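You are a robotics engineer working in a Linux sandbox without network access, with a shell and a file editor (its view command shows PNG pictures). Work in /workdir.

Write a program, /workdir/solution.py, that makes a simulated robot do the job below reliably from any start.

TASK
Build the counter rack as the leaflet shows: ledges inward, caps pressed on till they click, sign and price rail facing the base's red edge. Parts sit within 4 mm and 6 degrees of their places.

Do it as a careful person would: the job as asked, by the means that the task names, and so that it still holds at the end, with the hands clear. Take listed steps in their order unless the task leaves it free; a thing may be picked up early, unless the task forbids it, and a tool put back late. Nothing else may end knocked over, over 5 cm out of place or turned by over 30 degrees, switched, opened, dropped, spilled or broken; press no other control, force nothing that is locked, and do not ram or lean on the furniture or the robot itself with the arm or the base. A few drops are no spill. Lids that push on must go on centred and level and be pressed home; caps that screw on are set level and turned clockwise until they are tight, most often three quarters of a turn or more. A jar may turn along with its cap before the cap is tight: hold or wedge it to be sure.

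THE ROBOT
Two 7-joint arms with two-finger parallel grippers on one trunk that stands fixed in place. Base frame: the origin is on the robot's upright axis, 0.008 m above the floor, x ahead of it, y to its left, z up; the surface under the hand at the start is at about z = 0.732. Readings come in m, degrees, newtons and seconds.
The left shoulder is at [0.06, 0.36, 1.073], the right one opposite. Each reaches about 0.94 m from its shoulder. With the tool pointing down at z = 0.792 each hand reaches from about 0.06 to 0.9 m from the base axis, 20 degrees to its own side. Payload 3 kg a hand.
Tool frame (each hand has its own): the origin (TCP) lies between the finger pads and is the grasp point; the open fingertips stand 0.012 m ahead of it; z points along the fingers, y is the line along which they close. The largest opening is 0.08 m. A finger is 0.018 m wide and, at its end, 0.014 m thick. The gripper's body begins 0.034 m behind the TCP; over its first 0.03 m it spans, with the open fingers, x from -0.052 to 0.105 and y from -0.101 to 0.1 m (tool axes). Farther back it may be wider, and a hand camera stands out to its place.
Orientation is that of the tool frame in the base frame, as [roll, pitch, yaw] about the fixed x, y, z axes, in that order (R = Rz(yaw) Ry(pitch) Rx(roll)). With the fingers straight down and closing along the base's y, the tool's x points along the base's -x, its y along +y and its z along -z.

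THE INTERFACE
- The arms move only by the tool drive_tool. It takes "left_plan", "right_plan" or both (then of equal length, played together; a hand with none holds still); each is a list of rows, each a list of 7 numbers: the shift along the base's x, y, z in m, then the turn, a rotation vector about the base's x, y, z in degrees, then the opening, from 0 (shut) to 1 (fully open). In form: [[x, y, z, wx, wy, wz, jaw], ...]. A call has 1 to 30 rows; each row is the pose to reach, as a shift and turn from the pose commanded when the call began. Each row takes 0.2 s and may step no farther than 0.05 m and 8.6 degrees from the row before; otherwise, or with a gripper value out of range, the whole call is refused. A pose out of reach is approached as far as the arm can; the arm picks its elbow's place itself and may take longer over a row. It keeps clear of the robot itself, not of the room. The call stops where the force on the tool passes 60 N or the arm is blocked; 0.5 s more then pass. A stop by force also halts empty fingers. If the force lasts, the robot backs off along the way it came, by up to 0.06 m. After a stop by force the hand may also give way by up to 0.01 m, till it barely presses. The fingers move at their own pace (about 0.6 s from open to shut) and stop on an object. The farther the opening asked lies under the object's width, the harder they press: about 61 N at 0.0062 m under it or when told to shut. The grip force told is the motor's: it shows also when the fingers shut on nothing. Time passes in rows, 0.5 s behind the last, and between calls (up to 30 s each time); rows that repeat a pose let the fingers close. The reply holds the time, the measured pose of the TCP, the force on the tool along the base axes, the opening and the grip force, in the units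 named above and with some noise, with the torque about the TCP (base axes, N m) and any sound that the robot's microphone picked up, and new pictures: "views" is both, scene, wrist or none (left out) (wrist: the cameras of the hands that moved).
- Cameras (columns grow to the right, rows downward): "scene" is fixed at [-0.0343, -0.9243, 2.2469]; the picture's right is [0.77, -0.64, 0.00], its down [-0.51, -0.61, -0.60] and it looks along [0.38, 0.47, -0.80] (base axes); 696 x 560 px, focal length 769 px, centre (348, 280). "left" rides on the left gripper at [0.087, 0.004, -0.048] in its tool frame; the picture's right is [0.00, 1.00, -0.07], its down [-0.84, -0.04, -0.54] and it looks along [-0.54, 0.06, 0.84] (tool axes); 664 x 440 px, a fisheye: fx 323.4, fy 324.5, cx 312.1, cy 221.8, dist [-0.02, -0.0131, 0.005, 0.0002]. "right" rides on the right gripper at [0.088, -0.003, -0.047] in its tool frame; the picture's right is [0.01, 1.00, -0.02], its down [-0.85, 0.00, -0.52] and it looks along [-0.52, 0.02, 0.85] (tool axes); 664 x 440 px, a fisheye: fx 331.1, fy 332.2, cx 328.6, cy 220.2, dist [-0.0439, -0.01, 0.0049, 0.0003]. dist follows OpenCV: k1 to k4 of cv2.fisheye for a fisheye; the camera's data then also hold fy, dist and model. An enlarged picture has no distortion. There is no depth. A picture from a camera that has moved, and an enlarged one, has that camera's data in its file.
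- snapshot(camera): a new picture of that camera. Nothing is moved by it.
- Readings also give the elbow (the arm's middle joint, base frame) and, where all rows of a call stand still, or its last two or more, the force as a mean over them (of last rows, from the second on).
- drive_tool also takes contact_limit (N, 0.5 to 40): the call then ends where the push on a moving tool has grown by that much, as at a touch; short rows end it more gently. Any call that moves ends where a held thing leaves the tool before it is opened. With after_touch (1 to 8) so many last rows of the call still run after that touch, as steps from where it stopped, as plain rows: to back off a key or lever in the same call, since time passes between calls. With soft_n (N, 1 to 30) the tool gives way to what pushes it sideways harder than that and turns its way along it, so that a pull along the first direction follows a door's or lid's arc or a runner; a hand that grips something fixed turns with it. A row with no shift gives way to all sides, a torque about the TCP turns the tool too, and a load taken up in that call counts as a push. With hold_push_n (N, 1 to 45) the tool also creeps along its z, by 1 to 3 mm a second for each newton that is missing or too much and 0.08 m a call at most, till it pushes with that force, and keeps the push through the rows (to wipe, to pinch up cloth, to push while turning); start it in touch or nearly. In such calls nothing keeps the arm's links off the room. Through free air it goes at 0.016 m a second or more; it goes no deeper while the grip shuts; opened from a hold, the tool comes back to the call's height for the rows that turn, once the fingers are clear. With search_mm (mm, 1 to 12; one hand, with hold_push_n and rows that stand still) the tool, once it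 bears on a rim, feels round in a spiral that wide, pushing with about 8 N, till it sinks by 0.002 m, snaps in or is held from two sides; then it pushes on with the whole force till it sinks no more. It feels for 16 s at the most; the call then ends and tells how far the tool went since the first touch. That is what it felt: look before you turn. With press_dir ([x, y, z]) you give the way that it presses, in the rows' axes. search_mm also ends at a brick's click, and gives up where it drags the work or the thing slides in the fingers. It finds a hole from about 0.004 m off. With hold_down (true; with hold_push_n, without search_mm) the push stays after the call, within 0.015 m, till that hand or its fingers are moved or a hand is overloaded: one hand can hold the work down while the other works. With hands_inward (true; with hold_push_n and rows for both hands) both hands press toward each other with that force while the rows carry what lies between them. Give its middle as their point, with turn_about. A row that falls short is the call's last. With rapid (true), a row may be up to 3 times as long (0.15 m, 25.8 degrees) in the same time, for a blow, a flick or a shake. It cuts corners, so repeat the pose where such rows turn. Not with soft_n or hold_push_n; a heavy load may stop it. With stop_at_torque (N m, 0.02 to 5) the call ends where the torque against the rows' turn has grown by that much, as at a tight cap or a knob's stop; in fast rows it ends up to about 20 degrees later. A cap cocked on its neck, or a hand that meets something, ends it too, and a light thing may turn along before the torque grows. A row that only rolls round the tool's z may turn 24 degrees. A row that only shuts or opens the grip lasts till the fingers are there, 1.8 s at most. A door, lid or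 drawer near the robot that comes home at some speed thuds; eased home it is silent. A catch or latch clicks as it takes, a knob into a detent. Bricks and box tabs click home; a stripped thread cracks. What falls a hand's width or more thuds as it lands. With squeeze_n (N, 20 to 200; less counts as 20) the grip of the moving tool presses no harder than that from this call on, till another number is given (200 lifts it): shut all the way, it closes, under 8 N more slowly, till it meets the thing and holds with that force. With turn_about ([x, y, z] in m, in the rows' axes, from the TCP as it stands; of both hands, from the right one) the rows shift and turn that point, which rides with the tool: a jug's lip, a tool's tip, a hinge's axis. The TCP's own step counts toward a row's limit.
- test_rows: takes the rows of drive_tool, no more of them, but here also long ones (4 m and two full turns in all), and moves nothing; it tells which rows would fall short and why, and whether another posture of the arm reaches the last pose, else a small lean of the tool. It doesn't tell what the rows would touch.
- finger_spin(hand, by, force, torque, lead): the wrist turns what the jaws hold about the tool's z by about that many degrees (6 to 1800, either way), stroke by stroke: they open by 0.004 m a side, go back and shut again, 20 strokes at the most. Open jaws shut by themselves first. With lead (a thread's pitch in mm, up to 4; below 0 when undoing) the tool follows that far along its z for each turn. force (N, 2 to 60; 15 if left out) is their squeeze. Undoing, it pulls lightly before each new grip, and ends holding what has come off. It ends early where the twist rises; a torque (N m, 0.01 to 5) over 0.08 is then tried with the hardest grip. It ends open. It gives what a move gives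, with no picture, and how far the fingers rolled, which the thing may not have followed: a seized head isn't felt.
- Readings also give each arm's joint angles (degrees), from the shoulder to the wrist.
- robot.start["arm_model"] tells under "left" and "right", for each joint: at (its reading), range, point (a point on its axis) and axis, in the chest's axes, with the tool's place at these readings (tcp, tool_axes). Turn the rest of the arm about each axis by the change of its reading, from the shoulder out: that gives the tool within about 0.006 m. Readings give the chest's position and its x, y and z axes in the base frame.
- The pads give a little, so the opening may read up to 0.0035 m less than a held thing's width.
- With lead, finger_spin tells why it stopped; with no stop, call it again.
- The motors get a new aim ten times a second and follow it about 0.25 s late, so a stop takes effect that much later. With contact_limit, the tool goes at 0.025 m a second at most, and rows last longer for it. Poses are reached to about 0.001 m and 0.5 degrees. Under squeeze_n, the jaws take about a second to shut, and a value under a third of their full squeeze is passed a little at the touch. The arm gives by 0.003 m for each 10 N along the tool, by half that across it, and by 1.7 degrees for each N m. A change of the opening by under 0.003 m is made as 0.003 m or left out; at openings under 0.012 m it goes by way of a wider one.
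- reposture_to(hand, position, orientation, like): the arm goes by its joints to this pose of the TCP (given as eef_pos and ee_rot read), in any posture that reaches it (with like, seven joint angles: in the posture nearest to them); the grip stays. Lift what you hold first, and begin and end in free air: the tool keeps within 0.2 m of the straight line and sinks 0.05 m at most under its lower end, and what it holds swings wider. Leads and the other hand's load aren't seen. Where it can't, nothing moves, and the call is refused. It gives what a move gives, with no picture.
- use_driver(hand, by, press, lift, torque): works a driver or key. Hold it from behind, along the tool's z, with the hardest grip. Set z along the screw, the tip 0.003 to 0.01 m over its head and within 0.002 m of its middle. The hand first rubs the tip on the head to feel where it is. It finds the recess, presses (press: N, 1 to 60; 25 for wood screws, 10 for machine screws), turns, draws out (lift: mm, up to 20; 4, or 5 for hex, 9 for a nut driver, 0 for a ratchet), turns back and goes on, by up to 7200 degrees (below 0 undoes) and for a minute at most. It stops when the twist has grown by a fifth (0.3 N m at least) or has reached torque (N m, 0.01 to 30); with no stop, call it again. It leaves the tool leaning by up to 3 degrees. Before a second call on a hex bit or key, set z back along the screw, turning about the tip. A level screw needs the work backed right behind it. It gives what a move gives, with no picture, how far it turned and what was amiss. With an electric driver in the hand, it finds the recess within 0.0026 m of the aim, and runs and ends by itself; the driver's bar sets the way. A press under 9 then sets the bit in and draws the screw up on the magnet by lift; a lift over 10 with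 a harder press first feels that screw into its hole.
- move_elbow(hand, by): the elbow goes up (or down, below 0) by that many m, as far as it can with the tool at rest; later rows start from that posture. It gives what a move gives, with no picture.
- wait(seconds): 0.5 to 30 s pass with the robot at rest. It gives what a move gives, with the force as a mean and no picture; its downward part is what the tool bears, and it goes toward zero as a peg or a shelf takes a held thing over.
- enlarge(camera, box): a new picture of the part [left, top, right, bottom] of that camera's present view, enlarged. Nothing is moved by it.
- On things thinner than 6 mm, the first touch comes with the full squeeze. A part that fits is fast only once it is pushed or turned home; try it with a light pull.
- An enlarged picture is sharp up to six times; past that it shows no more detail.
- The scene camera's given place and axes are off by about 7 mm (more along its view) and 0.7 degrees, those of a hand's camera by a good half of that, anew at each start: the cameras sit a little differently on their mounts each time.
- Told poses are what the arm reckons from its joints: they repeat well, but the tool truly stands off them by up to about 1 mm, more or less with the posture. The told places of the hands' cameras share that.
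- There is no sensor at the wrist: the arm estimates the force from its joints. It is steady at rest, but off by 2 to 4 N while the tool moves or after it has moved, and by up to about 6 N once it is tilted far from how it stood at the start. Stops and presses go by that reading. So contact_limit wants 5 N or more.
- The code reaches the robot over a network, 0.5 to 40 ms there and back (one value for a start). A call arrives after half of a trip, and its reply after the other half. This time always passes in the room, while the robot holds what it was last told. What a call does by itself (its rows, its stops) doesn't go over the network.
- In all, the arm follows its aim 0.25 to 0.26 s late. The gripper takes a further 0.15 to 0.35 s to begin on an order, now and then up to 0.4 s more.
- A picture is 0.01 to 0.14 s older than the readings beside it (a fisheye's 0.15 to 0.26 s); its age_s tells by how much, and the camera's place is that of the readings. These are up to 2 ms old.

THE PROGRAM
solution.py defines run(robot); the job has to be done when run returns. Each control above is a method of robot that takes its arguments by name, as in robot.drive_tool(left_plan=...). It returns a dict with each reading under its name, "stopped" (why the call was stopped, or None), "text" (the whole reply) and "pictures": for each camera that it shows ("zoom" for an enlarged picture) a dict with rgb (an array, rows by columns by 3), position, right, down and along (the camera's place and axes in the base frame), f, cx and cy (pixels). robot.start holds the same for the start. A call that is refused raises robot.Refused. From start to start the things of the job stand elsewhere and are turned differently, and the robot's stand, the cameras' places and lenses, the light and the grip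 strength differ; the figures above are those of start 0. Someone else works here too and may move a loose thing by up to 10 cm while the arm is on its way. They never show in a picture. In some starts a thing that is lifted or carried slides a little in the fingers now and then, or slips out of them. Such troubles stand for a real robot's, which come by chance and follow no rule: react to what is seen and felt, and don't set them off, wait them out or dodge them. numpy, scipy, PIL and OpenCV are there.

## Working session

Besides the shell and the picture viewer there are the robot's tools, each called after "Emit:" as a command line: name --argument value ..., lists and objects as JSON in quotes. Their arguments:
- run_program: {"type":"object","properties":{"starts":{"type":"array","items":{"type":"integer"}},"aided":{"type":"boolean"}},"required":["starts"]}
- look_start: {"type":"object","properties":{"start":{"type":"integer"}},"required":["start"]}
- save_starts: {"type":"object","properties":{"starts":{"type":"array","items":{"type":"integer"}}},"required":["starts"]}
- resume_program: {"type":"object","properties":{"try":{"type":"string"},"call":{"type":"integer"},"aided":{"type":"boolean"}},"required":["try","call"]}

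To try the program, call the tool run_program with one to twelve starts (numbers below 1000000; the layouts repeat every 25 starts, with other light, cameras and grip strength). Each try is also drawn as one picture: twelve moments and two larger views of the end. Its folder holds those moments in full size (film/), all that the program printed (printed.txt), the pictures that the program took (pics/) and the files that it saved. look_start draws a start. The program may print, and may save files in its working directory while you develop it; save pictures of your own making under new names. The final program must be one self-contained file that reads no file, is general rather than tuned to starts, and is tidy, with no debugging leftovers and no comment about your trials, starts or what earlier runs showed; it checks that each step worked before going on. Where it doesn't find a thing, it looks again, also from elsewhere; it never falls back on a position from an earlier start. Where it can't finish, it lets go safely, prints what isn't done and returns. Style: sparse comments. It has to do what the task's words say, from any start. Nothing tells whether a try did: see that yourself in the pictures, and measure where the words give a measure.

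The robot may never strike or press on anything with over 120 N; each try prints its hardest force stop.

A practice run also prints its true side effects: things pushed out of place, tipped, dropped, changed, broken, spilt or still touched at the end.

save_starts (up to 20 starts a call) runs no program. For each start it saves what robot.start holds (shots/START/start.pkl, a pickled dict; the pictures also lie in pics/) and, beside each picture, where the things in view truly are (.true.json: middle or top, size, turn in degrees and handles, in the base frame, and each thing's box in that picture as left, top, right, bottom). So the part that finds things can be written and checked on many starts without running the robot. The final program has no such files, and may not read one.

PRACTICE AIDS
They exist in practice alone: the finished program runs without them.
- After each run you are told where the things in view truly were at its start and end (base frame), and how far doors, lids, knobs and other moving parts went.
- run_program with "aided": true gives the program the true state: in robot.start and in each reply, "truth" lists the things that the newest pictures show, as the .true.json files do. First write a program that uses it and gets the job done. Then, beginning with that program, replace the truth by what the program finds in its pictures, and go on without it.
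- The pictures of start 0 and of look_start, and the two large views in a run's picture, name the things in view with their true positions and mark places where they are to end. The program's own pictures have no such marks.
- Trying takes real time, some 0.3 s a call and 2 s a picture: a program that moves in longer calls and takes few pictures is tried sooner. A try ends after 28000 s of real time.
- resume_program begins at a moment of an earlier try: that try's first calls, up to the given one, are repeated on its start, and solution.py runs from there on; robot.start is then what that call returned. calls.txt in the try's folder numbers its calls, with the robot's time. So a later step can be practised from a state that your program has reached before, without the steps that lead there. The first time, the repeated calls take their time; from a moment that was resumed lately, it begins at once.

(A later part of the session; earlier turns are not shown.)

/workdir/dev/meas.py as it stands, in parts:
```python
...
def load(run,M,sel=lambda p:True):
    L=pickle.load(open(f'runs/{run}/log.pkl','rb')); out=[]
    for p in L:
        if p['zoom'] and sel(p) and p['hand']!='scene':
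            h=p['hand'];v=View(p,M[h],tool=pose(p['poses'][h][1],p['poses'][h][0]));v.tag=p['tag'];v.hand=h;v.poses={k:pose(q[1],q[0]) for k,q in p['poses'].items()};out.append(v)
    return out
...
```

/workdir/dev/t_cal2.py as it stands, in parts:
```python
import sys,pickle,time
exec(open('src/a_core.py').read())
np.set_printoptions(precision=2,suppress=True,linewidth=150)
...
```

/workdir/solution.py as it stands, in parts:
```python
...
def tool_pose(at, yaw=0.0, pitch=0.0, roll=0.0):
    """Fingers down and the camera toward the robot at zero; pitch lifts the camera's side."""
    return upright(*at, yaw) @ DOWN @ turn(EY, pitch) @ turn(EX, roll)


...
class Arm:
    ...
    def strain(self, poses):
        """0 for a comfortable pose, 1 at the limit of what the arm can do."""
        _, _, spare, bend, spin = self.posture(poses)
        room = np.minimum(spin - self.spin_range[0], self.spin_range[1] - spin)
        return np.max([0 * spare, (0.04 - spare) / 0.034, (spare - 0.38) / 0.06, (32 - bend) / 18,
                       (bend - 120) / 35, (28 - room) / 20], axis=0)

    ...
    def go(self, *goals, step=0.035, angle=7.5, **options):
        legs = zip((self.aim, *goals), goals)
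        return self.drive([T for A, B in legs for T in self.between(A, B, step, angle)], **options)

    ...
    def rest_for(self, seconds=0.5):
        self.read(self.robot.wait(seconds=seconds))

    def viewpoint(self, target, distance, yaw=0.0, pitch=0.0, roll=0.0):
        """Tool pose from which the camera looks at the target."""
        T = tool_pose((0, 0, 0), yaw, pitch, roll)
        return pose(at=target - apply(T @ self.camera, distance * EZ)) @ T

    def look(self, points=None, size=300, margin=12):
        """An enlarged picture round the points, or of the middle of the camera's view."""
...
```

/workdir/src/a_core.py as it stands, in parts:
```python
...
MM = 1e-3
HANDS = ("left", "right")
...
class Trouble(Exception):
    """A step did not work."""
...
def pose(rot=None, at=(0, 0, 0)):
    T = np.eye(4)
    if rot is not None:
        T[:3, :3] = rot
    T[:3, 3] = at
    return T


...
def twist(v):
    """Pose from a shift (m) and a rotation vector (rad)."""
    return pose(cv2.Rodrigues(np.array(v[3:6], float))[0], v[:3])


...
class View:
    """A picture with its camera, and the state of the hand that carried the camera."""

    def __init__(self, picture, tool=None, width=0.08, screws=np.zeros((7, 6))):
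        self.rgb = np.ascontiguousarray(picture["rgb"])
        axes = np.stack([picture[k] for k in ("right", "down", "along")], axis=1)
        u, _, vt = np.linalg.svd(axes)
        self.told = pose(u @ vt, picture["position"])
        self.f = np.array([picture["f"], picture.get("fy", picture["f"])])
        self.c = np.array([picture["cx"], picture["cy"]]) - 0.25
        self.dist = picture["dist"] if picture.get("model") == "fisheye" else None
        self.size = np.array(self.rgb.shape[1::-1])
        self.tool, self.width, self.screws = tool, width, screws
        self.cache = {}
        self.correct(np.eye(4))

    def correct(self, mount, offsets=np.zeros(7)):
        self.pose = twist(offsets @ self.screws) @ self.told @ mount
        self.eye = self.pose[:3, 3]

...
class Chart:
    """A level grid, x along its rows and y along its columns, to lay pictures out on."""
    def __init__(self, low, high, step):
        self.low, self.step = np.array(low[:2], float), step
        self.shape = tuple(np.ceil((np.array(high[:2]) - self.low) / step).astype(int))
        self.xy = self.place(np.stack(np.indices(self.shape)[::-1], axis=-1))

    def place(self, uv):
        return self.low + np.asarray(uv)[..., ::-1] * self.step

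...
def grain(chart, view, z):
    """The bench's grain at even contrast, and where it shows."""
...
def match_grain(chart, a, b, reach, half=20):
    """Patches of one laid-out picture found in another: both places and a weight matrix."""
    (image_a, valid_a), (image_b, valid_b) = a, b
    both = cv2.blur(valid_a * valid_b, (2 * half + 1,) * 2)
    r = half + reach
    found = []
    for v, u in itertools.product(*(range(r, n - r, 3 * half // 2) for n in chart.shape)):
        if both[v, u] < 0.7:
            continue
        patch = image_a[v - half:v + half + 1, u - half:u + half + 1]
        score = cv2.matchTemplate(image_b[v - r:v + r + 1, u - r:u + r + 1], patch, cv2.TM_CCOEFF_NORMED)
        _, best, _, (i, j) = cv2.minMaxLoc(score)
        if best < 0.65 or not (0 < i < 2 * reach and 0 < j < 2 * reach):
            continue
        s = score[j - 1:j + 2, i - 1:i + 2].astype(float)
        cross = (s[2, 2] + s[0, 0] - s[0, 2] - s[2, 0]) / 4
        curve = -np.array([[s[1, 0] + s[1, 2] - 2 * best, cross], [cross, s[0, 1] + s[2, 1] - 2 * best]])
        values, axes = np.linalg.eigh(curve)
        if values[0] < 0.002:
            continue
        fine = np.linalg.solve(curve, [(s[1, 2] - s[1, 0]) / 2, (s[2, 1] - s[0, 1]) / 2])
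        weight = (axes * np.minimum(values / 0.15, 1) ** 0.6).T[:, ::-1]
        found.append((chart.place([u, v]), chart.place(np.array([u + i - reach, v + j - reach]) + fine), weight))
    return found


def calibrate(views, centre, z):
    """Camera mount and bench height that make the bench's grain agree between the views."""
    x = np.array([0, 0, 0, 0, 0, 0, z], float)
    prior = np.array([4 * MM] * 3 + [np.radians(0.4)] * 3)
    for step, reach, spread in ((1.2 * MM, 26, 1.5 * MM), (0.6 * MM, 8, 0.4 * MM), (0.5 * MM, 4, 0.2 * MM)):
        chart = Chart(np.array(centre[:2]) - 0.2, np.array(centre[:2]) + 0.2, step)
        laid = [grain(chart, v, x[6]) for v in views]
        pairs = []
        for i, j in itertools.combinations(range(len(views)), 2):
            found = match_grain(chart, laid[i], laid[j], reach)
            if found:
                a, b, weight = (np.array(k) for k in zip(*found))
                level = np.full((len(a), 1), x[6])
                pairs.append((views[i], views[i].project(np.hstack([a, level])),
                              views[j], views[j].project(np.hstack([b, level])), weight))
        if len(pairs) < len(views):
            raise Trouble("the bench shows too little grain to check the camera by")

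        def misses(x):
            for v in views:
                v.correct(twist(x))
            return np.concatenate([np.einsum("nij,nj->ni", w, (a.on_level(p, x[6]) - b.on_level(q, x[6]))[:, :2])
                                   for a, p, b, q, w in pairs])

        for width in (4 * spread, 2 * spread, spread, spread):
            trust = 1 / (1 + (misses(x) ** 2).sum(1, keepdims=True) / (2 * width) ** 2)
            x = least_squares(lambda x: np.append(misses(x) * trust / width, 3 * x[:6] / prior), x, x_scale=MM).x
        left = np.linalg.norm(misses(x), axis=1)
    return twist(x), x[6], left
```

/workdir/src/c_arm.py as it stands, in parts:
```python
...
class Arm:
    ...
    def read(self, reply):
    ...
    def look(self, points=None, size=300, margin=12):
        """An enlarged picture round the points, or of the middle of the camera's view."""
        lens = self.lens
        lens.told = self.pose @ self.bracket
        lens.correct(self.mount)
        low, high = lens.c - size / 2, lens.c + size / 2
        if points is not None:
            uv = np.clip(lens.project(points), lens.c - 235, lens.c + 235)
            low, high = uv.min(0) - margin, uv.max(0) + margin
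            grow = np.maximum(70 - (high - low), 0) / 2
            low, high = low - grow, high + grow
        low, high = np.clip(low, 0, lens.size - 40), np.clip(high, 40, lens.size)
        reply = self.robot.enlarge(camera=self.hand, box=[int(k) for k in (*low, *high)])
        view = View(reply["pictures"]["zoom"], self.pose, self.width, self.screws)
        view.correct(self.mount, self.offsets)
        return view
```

```bash
cd /workdir && cat dev/meas.py dev/m2.py dev/m3.py mont.py; ls shots/1 shots/1/pics; cat shots/1/pics/000_scene.true.json | head -60; ls runs/007_start1 runs/007_start1/pics
```

```text
import sys,pickle,time
for f in ('a_core','b_fit'): exec(open(f'src/{f}.py').read())
np.set_printoptions(precision=2,suppress=True,linewidth=170)
SHAPES={}
def load(run,M,sel=lambda p:True):
    L=pickle.load(open(f'runs/{run}/log.pkl','rb')); out=[]
    for p in L:
        if p['zoom'] and sel(p) and p['hand']!='scene':
            h=p['hand'];v=View(p,M[h],tool=pose(p['poses'][h][1],p['poses'][h][0]));v.tag=p['tag'];v.hand=h;v.poses={k:pose(q[1],q[0]) for k,q in p['poses'].items()};out.append(v)
    return out
def overlay(view,things,others=(),size=660,crop=True,pts=None):
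    ms=[Marks(view,t,[*things,*others],spacing=3) for t in things]
    uv=np.concatenate([m.uv for m in ms]) if pts is None else view.project(pts)
    if crop and len(uv):
        lo,hi=uv.min(0)-12,uv.max(0)+12
    else: lo,hi=np.zeros(2),view.size
    k=size/max(hi-lo)
    im=cv2.warpAffine(view.rgb[...,::-1],np.array([[k,0,-lo[0]*k],[0,k,-lo[1]*k]]),(size,size),flags=cv2.INTER_CUBIC)
    for m in ms:
        for p,o,s in zip((m.uv-lo)*k,m.outline,m.step):
            cv2.circle(im,tuple(np.round(p*8).astype(int)),6,(0,255,0) if o else (255,255,0) if s else (255,0,255),-1,cv2.LINE_AA,3)
    return im
def sheet(ims,out='pics/m1.png',cols=3):
    ims=list(ims)
    while len(ims)%cols: ims.append(np.zeros_like(ims[0]))
    cv2.imwrite(out,np.vstack([np.hstack(ims[i:i+cols]) for i in range(0,len(ims),cols)]))
def measure(views,build,dims,poses,free,stages=(4,2,1,.6,.4,.4),dspread=2,fixed=(),tint=None):
    names=[k for k in dims if k not in fixed]; nd=len(names); nf=len(free)
    x=np.zeros(nd+nf*len(poses)+3*len(views))
    spread=np.array([dspread*MM]*nd+[(.01 if k<3 else .1) for k in free]*len(poses)+[.3*MM]*3*len(views))
    base=[v.pose.copy() for v in views]
    def get(x):
        d=dict(dims)
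        for k,v in zip(names,x): d[k]+=v/MM
        Ts=[]
        for i,T in enumerate(poses):
            v=np.zeros(6);v[list(free)]=x[nd+nf*i:nd+nf*(i+1)];Ts.append(T@twist(v))
        for i,v in enumerate(views):
            v.pose=shift(*x[nd+nf*len(poses)+3*i:][:3])@base[i]; v.eye=v.pose[:3,3]
        return d,Ts
    for st in stages:
        d,Ts=get(x); SHAPES['m']=Shape(build(**d),tint); th=[Thing('m',T) for T in Ts]
        pairs=[(i,Marks(v,t,th,5,4*(st<3))) for v in views for i,t in enumerate(th)]; pairs=[(i,m) for i,m in pairs if len(m.uv)]
        sizes=[np.maximum(st*MM*m.view.f[0]/m.depth,1.6) for _,m in pairs]
        marks=[m.search(int(np.median(s)+2)) for (_,m),s in zip(pairs,sizes)]
        E=SHAPES['m'].ends
        def shifts(x):
            d,Ts=get(x);C=np.concatenate(build(**d))*MM
            return np.concatenate([m.shifts(apply(Ts[i],C[E[m.edge,0]]*(1-m.part[:,None])+C[E[m.edge,1]]*m.part[:,None])) for i,m in pairs])
        sp=spread.copy()
        if st>2: sp[:nd]*=.02
        x,cov=settle(marks,shifts,x,sp,[np.concatenate(sizes)*k for k in np.geomspace(.7,.25,8)])
    d,Ts=get(x); SHAPES['m']=Shape(build(**d),tint); th=[Thing('m',T) for T in Ts]
    print({k:'%.2f'%(d[k]/.979) for i,k in enumerate(names)})
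    for t in th: print('  ',t.at*1e3,'yaw %.2f tilt %.2f'%(yaw_of(t.pose),tilt_of(t.pose)),'%.2f %d'%support(views,t,th))
    print('  view shifts',np.abs(x[nd+nf*len(poses):]).max()*1e3)
    return th
exec(open('dev/meas.py').read())
M=pickle.load(open('dev/mount1.pkl','rb'))
V=load('005_start1',M); R=[v for v in V if v.hand=='right' and 500<v.f[0]<1200]; Lf=[v for v in V if v.hand=='left']
z0=.7465
def beam(L,w,h,l,e,t,b): return [box(L,w,(0,h),b),box(l,(w-1,e),(0,t))]
ims=[]
th=measure(R,beam,dict(L=103,w=2.5,h=24,l=85,e=13.5,t=3,b=.75),[upright(.624-.0055,.005,z0,-85),upright(.556-.0055,.02,z0,-85)],(0,1,5),fixed=('b','rb'))
v=[v for v in R if v.tag=='long'][1]; ims.append(overlay(v,th[:1]))
th=measure(R,beam,dict(L=59,w=2.5,h=24,l=43,e=13.5,t=3,b=.75),[upright(.816,-.075-.0055,z0,9),upright(.805,-.118-.0055,z0,2),upright(.823,-.171-.0055,z0,5)],(0,1,5),fixed=('b','rb'))
v=[v for v in R if v.tag=='short'][1]; ims.append(overlay(v,th[:2]))
def base(X,Y,H,b,sx,sy,so,si,sc,sh,sd,r0,r1,rh,rb):
    P=[box((-X,X),Y,(0,H),b),box((-r1,-r0),Y,(0,rh),rb)]
    for i,j in itertools.product((-1,1),repeat=2):
        w=np.array([(so,k*so,z) for k in (-1,1) for z in (H,sh)]+[(si,k*si,z) for k in (-1,1) for z in (H,sd)]+[(sc,k*sc,sh) for k in (-1,1)])
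        for a in range(4): P.append(apply(upright(i*sx,j*sy,0,90*a),w))
    return P
def tri(obs):
    A=np.zeros((3,3));b=np.zeros(3)
    for v,uv in obs:
        d=v.rays(np.array(uv,float));P=np.eye(3)-np.outer(d,d);A+=P;b+=P@v.eye
    return np.linalg.solve(A,b)
S=[v for v in R if v.tag=='socket']; B=[v for v in R if v.tag=='base'][0]
T=upright(.756,.088,z0,22)
p=tri([(S[0],((1194-996)/.75,(629-498)/.75)),(S[1],((1724-1494)/.75,(788-498)/.75))]);print(apply(inv(T),p)*1e3)
print(apply(inv(T),B.on_level(np.array([[37/.75,310/.75]]),p[2]))*1e3)
th=measure(R,base,dict(X=92,Y=137,H=12,b=1.5,sx=69,sy=113,so=13,si=9,sc=10.5,sh=41,sd=37,r0=85,r1=95,rh=14,rb=1.5),[T@shift(x=.001)],(0,1,5),fixed=('b','rb'))
ims+= [overlay(B,th),overlay(S[0],th,pts=th[0].world([(-.1,-.14,0),(-.05,-.09,.04),(-.1,-.09,0),(-.05,-.14,0)])),overlay(S[1],th)]
def board(X,Y,c,t,hx,hy,hz,b):
    return [prism([(i*(X-k*c),j*(Y-c+k*c)) for i in (-1,1) for j in (-1,1) for k in (0,1)],(0,t),2),box(hx,hy,(1,hz),b)]
th=measure(Lf,board,dict(X=106.5,Y=62,c=9,t=4,hx=5,hy=38,hz=34,b=1),[upright(.641,.312,.747,6)],(0,1,5),fixed=('b','rb'))
ims.append(overlay([v for v in Lf if v.tag=='board'][1],th))
sheet(ims[3:5],'pics/m2.png',2)
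exec(open('dev/meas.py').read())
M=pickle.load(open('dev/mount1.pkl','rb'))
V=load('005_start1',M); R=[v for v in V if v.hand=='right' and 500<v.f[0]<1200]; Lf=[v for v in V if v.hand=='left']
P=load('004_start1',M)[:6]
def post(w,H,b,e,o,i,tp,z1,z2,ft,ph,vd):
    out=[box(w,w,(0,H),b)]
    for z in (z1,z2):
        parts=[box((w-1,e),o,(z-ft,z))]+[prism([(k*o,z),(k*o,z+ph),(k*tp,z+ph),(k*i,z+ph-vd),(k*i,z)],(w-1,e),0) for k in (-1,1)]
        out+=parts+[apply(turn(EZ,90),p) for p in parts]
    return out
d=dict(w=8.8,H=170.3,b=1.1,e=18.6,o=5.3,i=2.8,tp=4.7,z1=47,z2=134.5,ft=3,ph=14.5,vd=4)
SHAPES['p']=Shape(post(**d))
Ts=[]
for c,yaw in [((.846,-.262),117),((.799,-.286),27),((.881,-.311),27),((.83,-.347),-63)]:
    best=[]
    for k in range(4):
        t=Thing('p',upright(*c,.758,27+90*k)@shift(-.0049,-.0049))
        s=fit_pose(P,t,(5,5,0,0,0,3));best.append((s[0],k,t.pose))
    print([round(b[0],2) for b in best]);Ts.append(max(best)[2])
th=measure(P,post,d,Ts,(0,1,3,4,5),fixed=('b',),stages=(1,.8,.6,.4,.4,.4))
ims=[overlay(P[k],th) for k in (3,5)]
def cap(w,h,b): return [np.concatenate([box(w,w,(0,h-b)),box(w-b,w-b,(1,h))])]
v=[v for v in R if v.tag=='base' and v.f[0]>800][0]
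Ts=[]
for uv in [(202/.75,(622-498)/.75),(330/.75,(843-498)/.75)]:
    p=v.on_level(np.array([uv]),.7465+.012)[0];best=[]
    for y in range(0,90,15):
        SHAPES['c']=Shape(cap(11.5,15,1.5));t=Thing('c',upright(p[0],p[1],.7465,y));best.append((fit_pose(R[:8],t)[0],y,t.pose))
    Ts.append(max(best)[2])
th=measure(R,cap,dict(w=11.5,h=15,b=1.5),Ts,(0,1,5),stages=(2,2,1,.6,.4,.4));ims.append(overlay([v for v in R if v.tag=='long'][1],th[1:]))
S=[v for v in Lf if v.tag=='sign']
def sign(L,H,f,t,l,bk,ch,ci,cw):
    return [box(L,(-f,-f+t),(ci,H)),box(l,(-f,bk),(ci,ch)),box(l,(cw,bk),(0,ci)),box(l,(-f,-cw),(0,ci))]
for c,d,lean in [((.936,.374,.796),dict(L=83.5,H=65,f=5.7,t=4,l=69,bk=5.7,ch=13,ci=10,cw=3),8),((.89,.391,.777),dict(L=78.5,H=25,f=5.7,t=4,l=78.5,bk=5.7,ch=13,ci=10,cw=3),0)]:
    SHAPES['s']=Shape(sign(**d));best=[]
    for lean in (0,4,8):
        t=Thing('s',upright(*c,70)@turn(EX,lean)@shift(z=-d['H']/2e3));best.append((fit_pose(S,t,(4,4,2,5,0,2))[0],lean,t.pose))
    th=measure(S,sign,d,[max(best)[2]],(0,1,2,3,5),stages=(2,2,1,.6,.4,.4))
    ims+=[overlay(S[2],th)]
    if d['H']>60: ims+=[overlay(S[0],th)]
sheet(ims)
import sys
from PIL import Image
def mont(files,out,cols=3,scale=1):
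    ims=[Image.open(f).convert('RGB') for f in files]
    w=max(i.width for i in ims);h=max(i.height for i in ims)
    rows=(len(ims)+cols-1)//cols
    W=Image.new('RGB',(w*cols,h*rows))
    for i,m in enumerate(ims): W.paste(m,((i%cols)*w,(i//cols)*h))
    if scale!=1: W=W.resize((int(W.width*scale),int(W.height*scale)),Image.LANCZOS)
    W.save(out)
if __name__=='__main__':
    mont(sys.argv[4:],sys.argv[1],int(sys.argv[2]),float(sys.argv[3]))
shots/1:
pics
start.pkl

shots/1/pics:
000_left.json
000_left.png
000_left.true.json
000_right.json
000_right.png
000_right.true.json
000_scene.json
000_scene.png
000_scene.true.json
{"time_s": 0.0, "things": [{"name": "shelf board", "centre": [0.671, 0.491, 0.763], "size": [0.213, 0.124, 0.034], "yaw": 7.0, "tilt": 0, "foot_top_z": [0.746, 0.78], "box": [147, 173, 202, 208]}, {"name": "yellow header sign", "centre": [0.936, 0.374, 0.796], "size": [0.167, 0.011, 0.065], "yaw": 70.0, "tilt": 0, "foot_top_z": [0.764, 0.828]}, {"name": "green price rail", "centre": [0.89, 0.391, 0.777], "size": [0.157, 0.011, 0.025], "yaw": 70.0, "tilt": 0, "foot_top_z": [0.764, 0.789]}, {"name": "shelf board", "centre": [0.641, 0.312, 0.763], "size": [0.213, 0.124, 0.034], "yaw": 6.0, "tilt": 0, "foot_top_z": [0.746, 0.78], "box": [163, 205, 275, 263]}, {"name": "counter rack base", "centre": [0.756, 0.088, 0.767], "size": [0.274, 0.187, 0.041], "yaw": -68.0, "tilt": 0, "foot_top_z": [0.746, 0.787], "box": [252, 239, 420, 335]}, {"name": "long beam", "centre": [0.624, 0.005, 0.758], "size": [0.206, 0.016, 0.024], "yaw": -85.0, "tilt": 0, "foot_top_z": [0.746, 0.77], "box": [251, 286, 318, 366]}, {"name": "long beam", "centre": [0.556, 0.02, 0.758], "size": [0.206, 0.016, 0.024], "yaw": -85.0, "tilt": 0, "foot_top_z": [0.746, 0.77], "box": [212, 293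, 277, 376]}, {"name": "short beam", "centre": [0.815, -0.075, 0.758], "size": [0.118, 0.016, 0.024], "yaw": 9.0, "tilt": 0, "foot_top_z": [0.746, 0.77], "box": [381, 294, 435, 334]}, {"name": "short beam", "centre": [0.805, -0.118, 0.758], "size": [0.118, 0.016, 0.024], "yaw": 2.0, "tilt": 0, "foot_top_z": [0.746, 0.77], "box": [387, 313, 447, 350]}, {"name": "short beam", "centre": [0.823, -0.171, 0.758], "size": [0.118, 0.016, 0.024], "yaw": 5.0, "tilt": 0, "foot_top_z": [0.746, 0.77], "box": [415, 327, 473, 368]}, {"name": "long beam", "centre": [0.661, -0.244, 0.758], "size": [0.206, 0.016, 0.024], "yaw": -93.0, "tilt": 0, "foot_top_z": [0.746, 0.77], "box": [347, 366, 415, 473]}, {"name": "long beam", "centre": [0.606, -0.217, 0.758], "size": [0.206, 0.016, 0.024], "yaw": -77.0, "tilt": 0, "foot_top_z": [0.746, 0.77], "box": [293, 377, 389, 468]}, {"name": "short beam", "centre": [0.83, -0.216, 0.758], "size": [0.118, 0.016, 0.024], "yaw": 23.0, "tilt": 0, "foot_top_z": [0.746, 0.77], "box": [443, 346, 475, 390]}, {"name": "rack post", "centre": [0.846, -0.262, 0.843], "size": [0.027, 0.027, 0.17], "yaw": 117.0, "tilt": 0, "foot_top_z": [0.758, 0.927], "box": [487, 294, 514, 373]}, {"name": "rack post", "centre": [0.799, -0.286, 0.843], "size": [0.027, 0.027, 0.17], "yaw": 27.0, "tilt": 0, "foot_top_z": [0.758, 0.927], "box": [464, 320, 495, 400]}, {"name": "rack post", "centre": [0.881, -0.311, 0.843], "size": [0.027, 0.027, 0.17], "yaw": 27.0, "tilt": 0, "foot_top_z": [0.758, 0.927], "box": [525, 309, 553, 390]}]}runs/007_start1:
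calls.txt
film
film.png
pics
printed.txt
solution.py
views.pkl

runs/007_start1/pics:
000_left.json
000_left.png
000_right.json
000_right.png
000_scene.json
000_scene.png
005_zoom.json
005_zoom.png
010_zoom.json
010_zoom.png
014_zoom.json
014_zoom.png
019_zoom.json
019_zoom.png
024_zoom.json
024_zoom.png
029_zoom.json
029_zoom.png
034_zoom.json
034_zoom.png
039_zoom.json
039_zoom.png
044_zoom.json
044_zoom.png
048_zoom.json
048_zoom.png
053_zoom.json
053_zoom.png
095_zoom.json
095_zoom.png
100_zoom.json
100_zoom.png
104_zoom.json
104_zoom.png
109_zoom.json
109_zoom.png
114_zoom.json
114_zoom.png
119_zoom.json
119_zoom.png
124_zoom.json
124_zoom.png
128_zoom.json
128_zoom.png
133_zoom.json
133_zoom.png
138_zoom.json
138_zoom.png
142_zoom.json
142_zoom.png
146_scene.json
146_scene.png
```

View /workdir/start0/pics/000_scene.png

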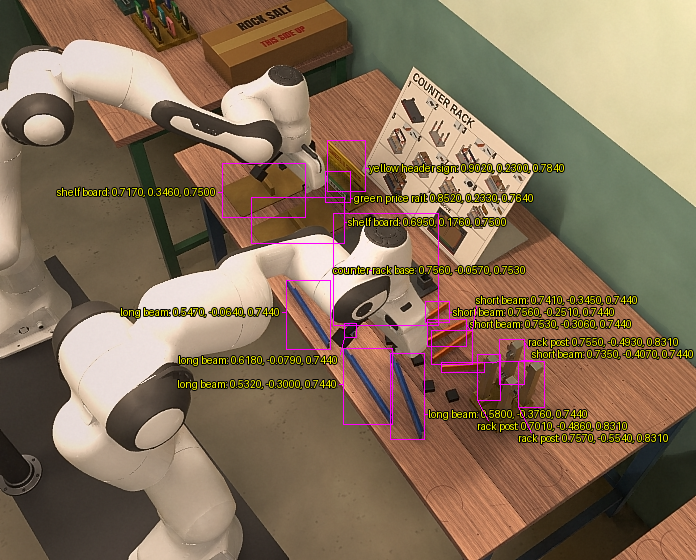

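```bash
cd /workdir && python3 mont.py pics/a.png 6 0.5 runs/007_start1/pics/*_zoom.png runs/007_start1/pics/146_scene.png
```

```text
(no output)
```

View /workdir/pics/a.png

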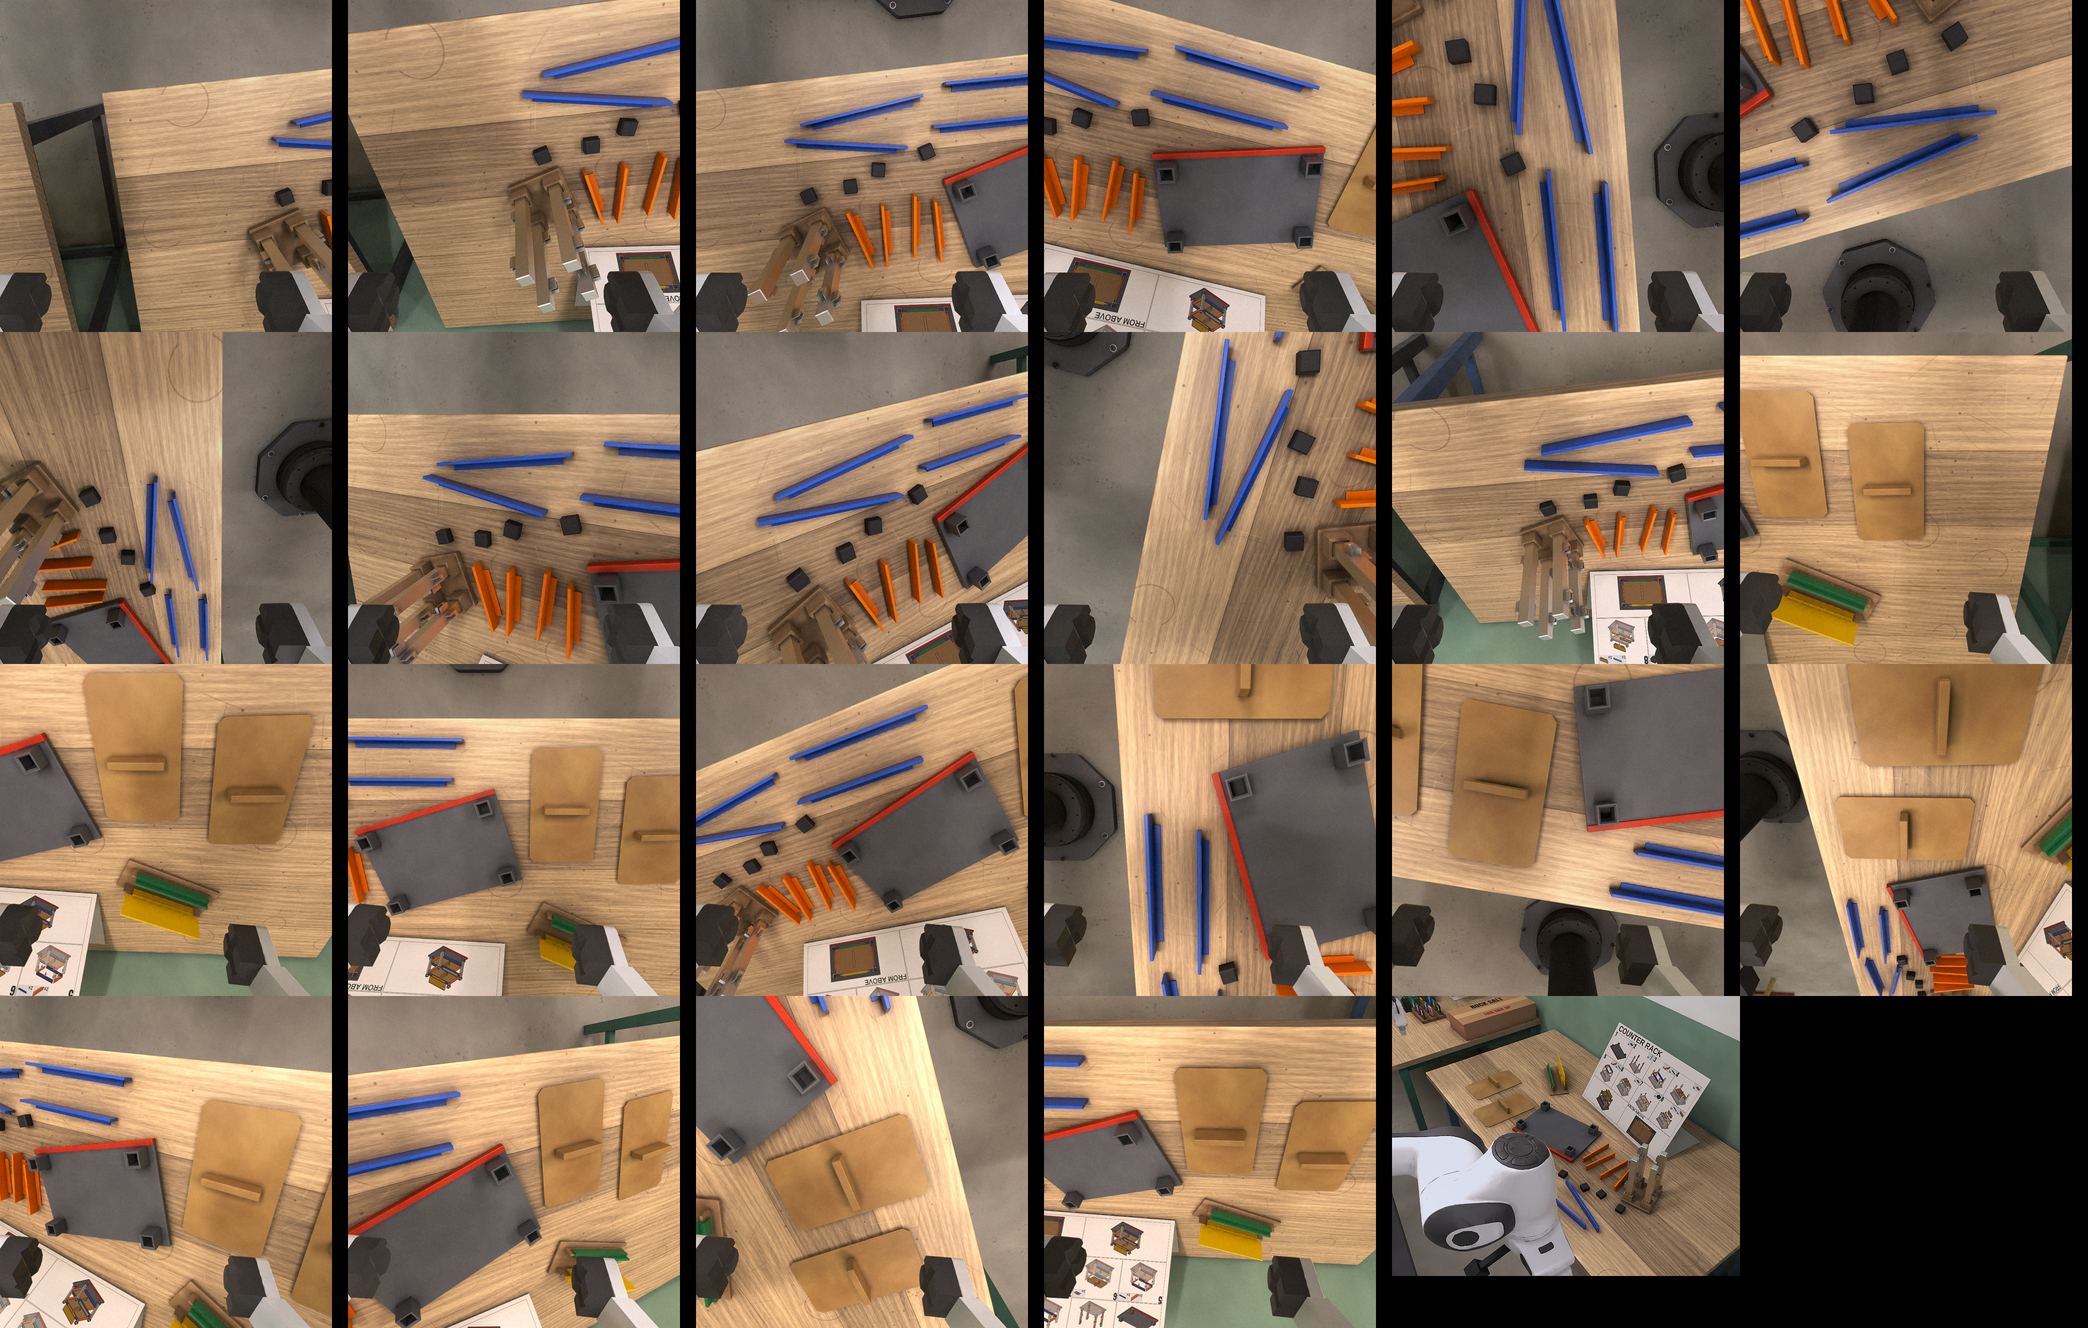

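```bash
cd /workdir && python3 - <<'E'
s=open('src/a_core.py').read()
i=s.index('def calibrate(')
s=s[:i]+'''def calibrate(views, low, high, z):
    """Camera mounts, joint offsets and bench height that make the bench's grain agree between the views."""
    prior = np.tile([4 * MM] * 3 + [np.radians(0.4)] * 3 + [np.radians(0.04)] * 7, len(HANDS))
    x = np.append(0 * prior, z)

    def tune(x):
        errors = {hand: (twist(k[:6]), k[6:]) for hand, k in zip(HANDS, x[:-1].reshape(len(HANDS), -1))}
        for view in views:
            view.correct(*errors[view.hand])
        return errors

    for step, reach, spread in ((1.4 * MM, 24, 1.5 * MM), (0.8 * MM, 5, 0.2 * MM)):
        chart = Chart(low, high, step)
        laid = [grain(chart, v, x[-1]) for v in views]
        found = [(pair, *match) for pair in itertools.combinations(range(len(views)), 2)
                 for match in match_grain(chart, laid[pair[0]], laid[pair[1]], reach)]
        if len(found) < 10 * len(views):
            raise Trouble("the bench shows too little grain to check the cameras by")
        seen_by, places, weights = (np.array(k) for k in zip(*found))
        cameras = np.array([v.pose for v in views])[seen_by]
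        rays = np.einsum("nkji,nkj->nki", cameras[..., :3, :3], np.insert(places, 2, x[-1], 2) - cameras[..., :3, 3])

        def misses(x):
            tune(x)
            cameras = np.array([v.pose for v in views])[seen_by]
            d, eyes = np.einsum("nkij,nkj->nki", cameras[..., :3, :3], rays), cameras[..., :3, 3]
            spots = eyes + d * (x[-1] - eyes[..., 2:]) / d[..., 2:]
            return np.einsum("nij,nj->ni", weights, spots[:, 0, :2] - spots[:, 1, :2])

        for width in spread * np.array([6, 3, 1.5, 1, 1]):
            trust = 1 / (1 + (misses(x) ** 2).sum(1, keepdims=True) / (2 * width) ** 2)
            x = least_squares(lambda x: np.append(misses(x) * trust / width, 2 * x[:-1] / prior), x, x_scale=MM).x
    global DBG;DBG=(x,misses(x),seen_by)
    return tune(x), x[-1]
'''
s=s.replace("found.append((chart.place([u, v]), chart.place(np.array([u + i - reach, v + j - reach]) + fine), weight))","found.append((chart.place([(u, v), fine + (u + i - reach, v + j - reach)]), weight))")
s=s.replace("def __init__(self, picture, tool=None, width=0.08, screws=np.zeros((7, 6))):","def __init__(self, picture, hand=None, tool=None, width=0.08, screws=np.zeros((7, 6))):")
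s=s.replace("self.tool, self.width, self.screws = tool, width, screws","self.hand, self.tool, self.width, self.screws = hand, tool, width, screws")
open('src/a_core.py','w').write(s)
s=open('src/c_arm.py').read()
s=s.replace('View(reply["pictures"]["zoom"], self.pose,','View(reply["pictures"]["zoom"], self.hand, self.pose,')
open('src/c_arm.py','w').write(s)
s=open('dev/meas.py').read()
s=s.replace("h=p['hand'];v=View(p,M[h],tool=pose(p['poses'][h][1],p['poses'][h][0]));","h=p['hand'];v=View(p,h,tool=pose(p['poses'][h][1],p['poses'][h][0]));v.correct(M[h]);")
s=s.replace("def overlay(","""def views_of(path):
    out=[]
    for d in pickle.load(open(path,'rb')):
        v=View.__new__(View);v.__dict__=d;v.cache={};out.append(v)
    return out
def overlay(""",1)
open('dev/meas.py','w').write(s)
E
rm dev/t_cal*.py; cat > dev/t_cal.py <<'E'
exec(open('dev/meas.py').read())
V=views_of('runs/007_start1/views.pkl')[:-1]
for sel in (range(11),(1,2,3,5,6,9),(0,3,4,5,7,8,10),(1,3,5,6,8)):
    W=[V[k+o] for o in (0,11) for k in sel]
    for v in W: v.correct(np.eye(4))
    t=time.time();e,z=calibrate(W,(.44,-.7),(1.0,.6),.74);x,m,sb=DBG
    print(sel,'%.1fs'%(time.time()-t),'z %.2f'%(z*1e3),len(m),np.percentile(np.linalg.norm(m,axis=1),[25,50,75,90])*1e3)
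    for k in x[:-1].reshape(2,-1): print('  ',k[:3]*1e3,np.degrees(k[3:6]),np.degrees(k[6:])*100)
    print('  ',np.array([np.median(np.linalg.norm(m[(sb==i).any(1)],axis=1)) for i in range(len(W))])*1e3)
E
python3 dev/t_cal.py
```

```text
range(0, 11) 11.2s z 746.28 13761 [0.12 0.2  0.32 0.52]
   [ 2.61 -1.3  -0.35] [ 0.17  0.49 -0.41] [-6.28  1.63  1.58  4.62  4.7   0.89  0.43]
   [ 2.55  0.53 -4.52] [-0.05  0.3   0.18] [ 5.11 -0.57 -2.25  1.65 -3.08  2.91 -0.48]
   [0.21 0.32 0.21 0.15 0.21 0.16 0.22 0.19 0.17 0.19 0.18 0.26 0.2  0.19 0.18 0.18 0.25 0.27 0.18 0.2  0.24 0.18]
(1, 2, 3, 5, 6, 9) 3.8s z 746.74 4018 [0.09 0.16 0.25 0.44]
   [ 2.44 -1.32 -0.46] [ 0.15  0.5  -0.35] [-16.78   3.69  13.2   -1.31   5.74   3.11   0.21]
   [ 2.42  0.79 -4.56] [-0.    0.31  0.17] [-2.94 -7.92  1.79  7.37 -3.18  1.53 -0.27]
   [0.14 0.14 0.13 0.11 0.13 0.15 0.16 0.17 0.16 0.23 0.19 0.21]
(0, 3, 4, 5, 7, 8, 10) 4.4s z 746.08 4805 [0.07 0.12 0.2  0.38]
   [ 2.58 -1.16 -0.27] [ 0.2   0.47 -0.43] [-2.12  2.71  0.46  6.89  3.18 -3.32  0.64]
   [ 2.78  0.21 -4.68] [-0.11  0.29  0.19] [ 0.88  6.53  1.09 -0.49 -4.56  3.77  0.18]
   [0.08 0.11 0.12 0.11 0.11 0.12 0.1  0.21 0.12 0.16 0.18 0.12 0.14 0.14]
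(1, 3, 5, 6, 8) 2.9s z 746.71 2889 [0.09 0.15 0.25 0.43]
   [ 2.66 -1.17 -0.71] [ 0.16  0.48 -0.41] [-12.79   1.33   9.9    4.73   4.09   3.75   0.64]
   [ 2.54  0.75 -4.81] [-0.02  0.31  0.14] [-3.17 -3.91  3.78  8.18 -1.55 -0.79 -0.31]
   [0.11 0.12 0.12 0.11 0.11 0.21 0.17 0.21 0.21 0.18]
```

```bash
cd /workdir && python3 - <<'E'
s=open('src/a_core.py').read()
s=s.replace("""        for width in spread * np.array([6, 3, 1.5, 1, 1]):
            trust = 1 / (1 + (misses(x) ** 2).sum(1, keepdims=True) / (2 * width) ** 2)
            x = least_squares(lambda x: np.append(misses(x) * trust / width, 2 * x[:-1] / prior), x, x_scale=MM).x
""","""        for width in spread * np.array([6, 3, 1.5, 1, 1]):
            trust = np.sqrt(10 * len(views) / len(found)) / (1 + (misses(x) ** 2).sum(1)[:, None] / (2 * width) ** 2)
            x = least_squares(lambda x: np.append(misses(x) * trust / width, x[:-1] / prior), x, x_scale=MM).x
""")
open('src/a_core.py','w').write(s)
E
python3 dev/t_cal.py; cat > dev/e5.py <<'E'

import pickle,time
def run(robot):
    A={h:Arm(robot,h) for h in HANDS}; log=[]; truth=list(robot.start.get('truth',[]))
    enl=robot.enlarge
    def park(a): a.go(tool_pose((.38,a.side*.52,1.08)))
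    park(A['left'])
    for h in ('right','left'):
        a=A[h];s=a.side
        for x,y,d,yaw,pitch,roll in [(.72,.52,.45,0,10,0),(.78,.34,.47,0,-5,0),(.70,.22,.48,0,20,0),(.74,-.02,.45,-s*20,3,0),(.62,.10,.34,-s*90,25,0),(.60,.22,.36,-s*170,25,0),(.66,.32,.42,-s*90,0,0),(.62,.34,.36,s*70,15,0)]:
            T=a.viewpoint(np.array([x,s*y,.74]),d,yaw,pitch,roll)
            st=a.go(T);a.rest_for()
            if st: print(h,x,y,st,a.strain(T))
            log.append(a.look(size=380))
        park(a)
    r=robot.snapshot(camera='scene');log.append(View(r['pictures']['scene'],'scene'))
    pickle.dump([v.__dict__ for v in log],open('views.pkl','wb'))
    pickle.dump(robot.start,open('start.pkl','wb'))
E
cat src/*.py dev/e5.py > solution.py
```

```text
range(0, 11) 10.9s z 746.32 13694 [0.12 0.2  0.32 0.53]
   [ 2.63 -1.24 -0.36] [ 0.18  0.48 -0.4 ] [-3.46  2.25 -0.48  3.25  4.64  0.97  0.55]
   [ 2.57  0.51 -4.56] [-0.06  0.3   0.18] [ 2.86 -0.62 -1.01  1.66 -3.13  3.11  0.01]
   [0.2  0.32 0.23 0.14 0.22 0.16 0.23 0.2  0.17 0.2  0.18 0.25 0.19 0.18 0.19 0.19 0.25 0.28 0.18 0.2  0.25 0.18]
(1, 2, 3, 5, 6, 9) 3.9s z 746.63 3997 [0.1  0.17 0.28 0.46]
   [ 2.49 -1.47 -0.28] [ 0.15  0.49 -0.35] [-5.53  1.86  1.15  0.28  6.46  1.4   0.48]
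   [ 2.39  0.7  -4.65] [-0.02  0.31  0.15] [-1.4  -3.12 -0.08  2.91 -2.73  1.59 -0.04]
   [0.14 0.15 0.15 0.13 0.14 0.14 0.2  0.19 0.21 0.23 0.24 0.23]
(0, 3, 4, 5, 7, 8, 10) 4.4s z 746.31 4795 [0.08 0.13 0.21 0.39]
   [ 2.59 -1.11 -0.35] [ 0.2   0.47 -0.43] [-1.19  2.54 -0.7   4.52  3.11 -1.55  0.57]
   [ 2.8   0.24 -4.59] [-0.1   0.29  0.19] [ 1.06  2.68  0.38  0.8  -4.07  3.46  0.09]
   [0.09 0.11 0.13 0.12 0.11 0.13 0.11 0.19 0.12 0.16 0.18 0.13 0.14 0.15]
(1, 3, 5, 6, 8) 2.9s z 746.83 2876 [0.09 0.17 0.27 0.46]
   [ 2.78 -1.19 -0.76] [ 0.15  0.46 -0.4 ] [-4.73  1.98  0.95  2.09  4.97  2.83  0.53]
   [ 2.51  0.72 -4.92] [-0.03  0.31  0.14] [-1.25 -1.85  0.8   3.48 -1.84  0.8  -0.05]
   [0.13 0.13 0.13 0.13 0.13 0.25 0.18 0.23 0.24 0.2 ]
```

Emit:
run_program --starts '[0]' --aided true

```text
start 0: the program ran to its end; ended at 73 s after 52 calls; force stops 0; side effects: none; picture: runs/008_start0/film.png
truly, at the start (base frame, m): shelf board middle [0.717, 0.346, 0.75], turned -7.0 degrees; yellow header sign middle [0.902, 0.23, 0.784], turned -94.0 degrees; green price rail middle [0.852, 0.233, 0.764], turned -94.0 degrees; shelf board middle [0.695, 0.176, 0.75], turned -7.0 degrees; counter rack base middle [0.756, -0.057, 0.753], turned -96.0 degrees; long beam middle [0.618, -0.079, 0.744], turned -103.0 degrees; long beam middle [0.547, -0.064, 0.744], turned -100.0 degrees; short beam middle [0.756, -0.251, 0.744], turned -1.0 degrees; short beam middle [0.753, -0.306, 0.744], turned -9.0 degrees; short beam middle [0.741, -0.345, 0.744], turned -2.0 degrees; long beam middle [0.58, -0.376, 0.744], turned -114.0 degrees; long beam middle [0.532, -0.3, 0.744], turned -100.0 degrees; short beam middle [0.735, -0.407, 0.744],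 turned -35.0 degrees; rack post middle [0.755, -0.493, 0.831], turned 83.0 degrees; rack post middle [0.701, -0.486, 0.831], turned -7.0 degrees; rack post middle [0.757, -0.554, 0.831], turned -7.0 degrees
truly, at the end (base frame, m): shelf board middle [0.717, 0.346, 0.75], turned -7.0 degrees; yellow header sign middle [0.902, 0.23, 0.784], turned -94.0 degrees; green price rail middle [0.852, 0.233, 0.764], turned -94.0 degrees; shelf board middle [0.695, 0.176, 0.75], turned -7.0 degrees; counter rack base middle [0.756, -0.057, 0.753], turned -96.0 degrees; long beam middle [0.618, -0.079, 0.744], turned -103.0 degrees; long beam middle [0.547, -0.064, 0.744], turned -100.0 degrees; short beam middle [0.756, -0.251, 0.744], turned -1.0 degrees; short beam middle [0.753, -0.306, 0.744], turned -9.0 degrees; short beam middle [0.741, -0.345, 0.744], turned -2.0 degrees; long beam middle [0.58, -0.376, 0.744], turned -114.0 degrees; long beam middle [0.532, -0.3, 0.744], turned -100.0 degrees; short beam middle [0.735, -0.407, 0.744], turned -35.0 degrees; rack post middle [0.755, -0.493, 0.831], turned 83.0 degrees; rack post middle [0.701, -0.486, 0.831], turned -7.0 degrees; rack post middle [0.757, -0.554, 0.831], turned -7.0 degrees
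```

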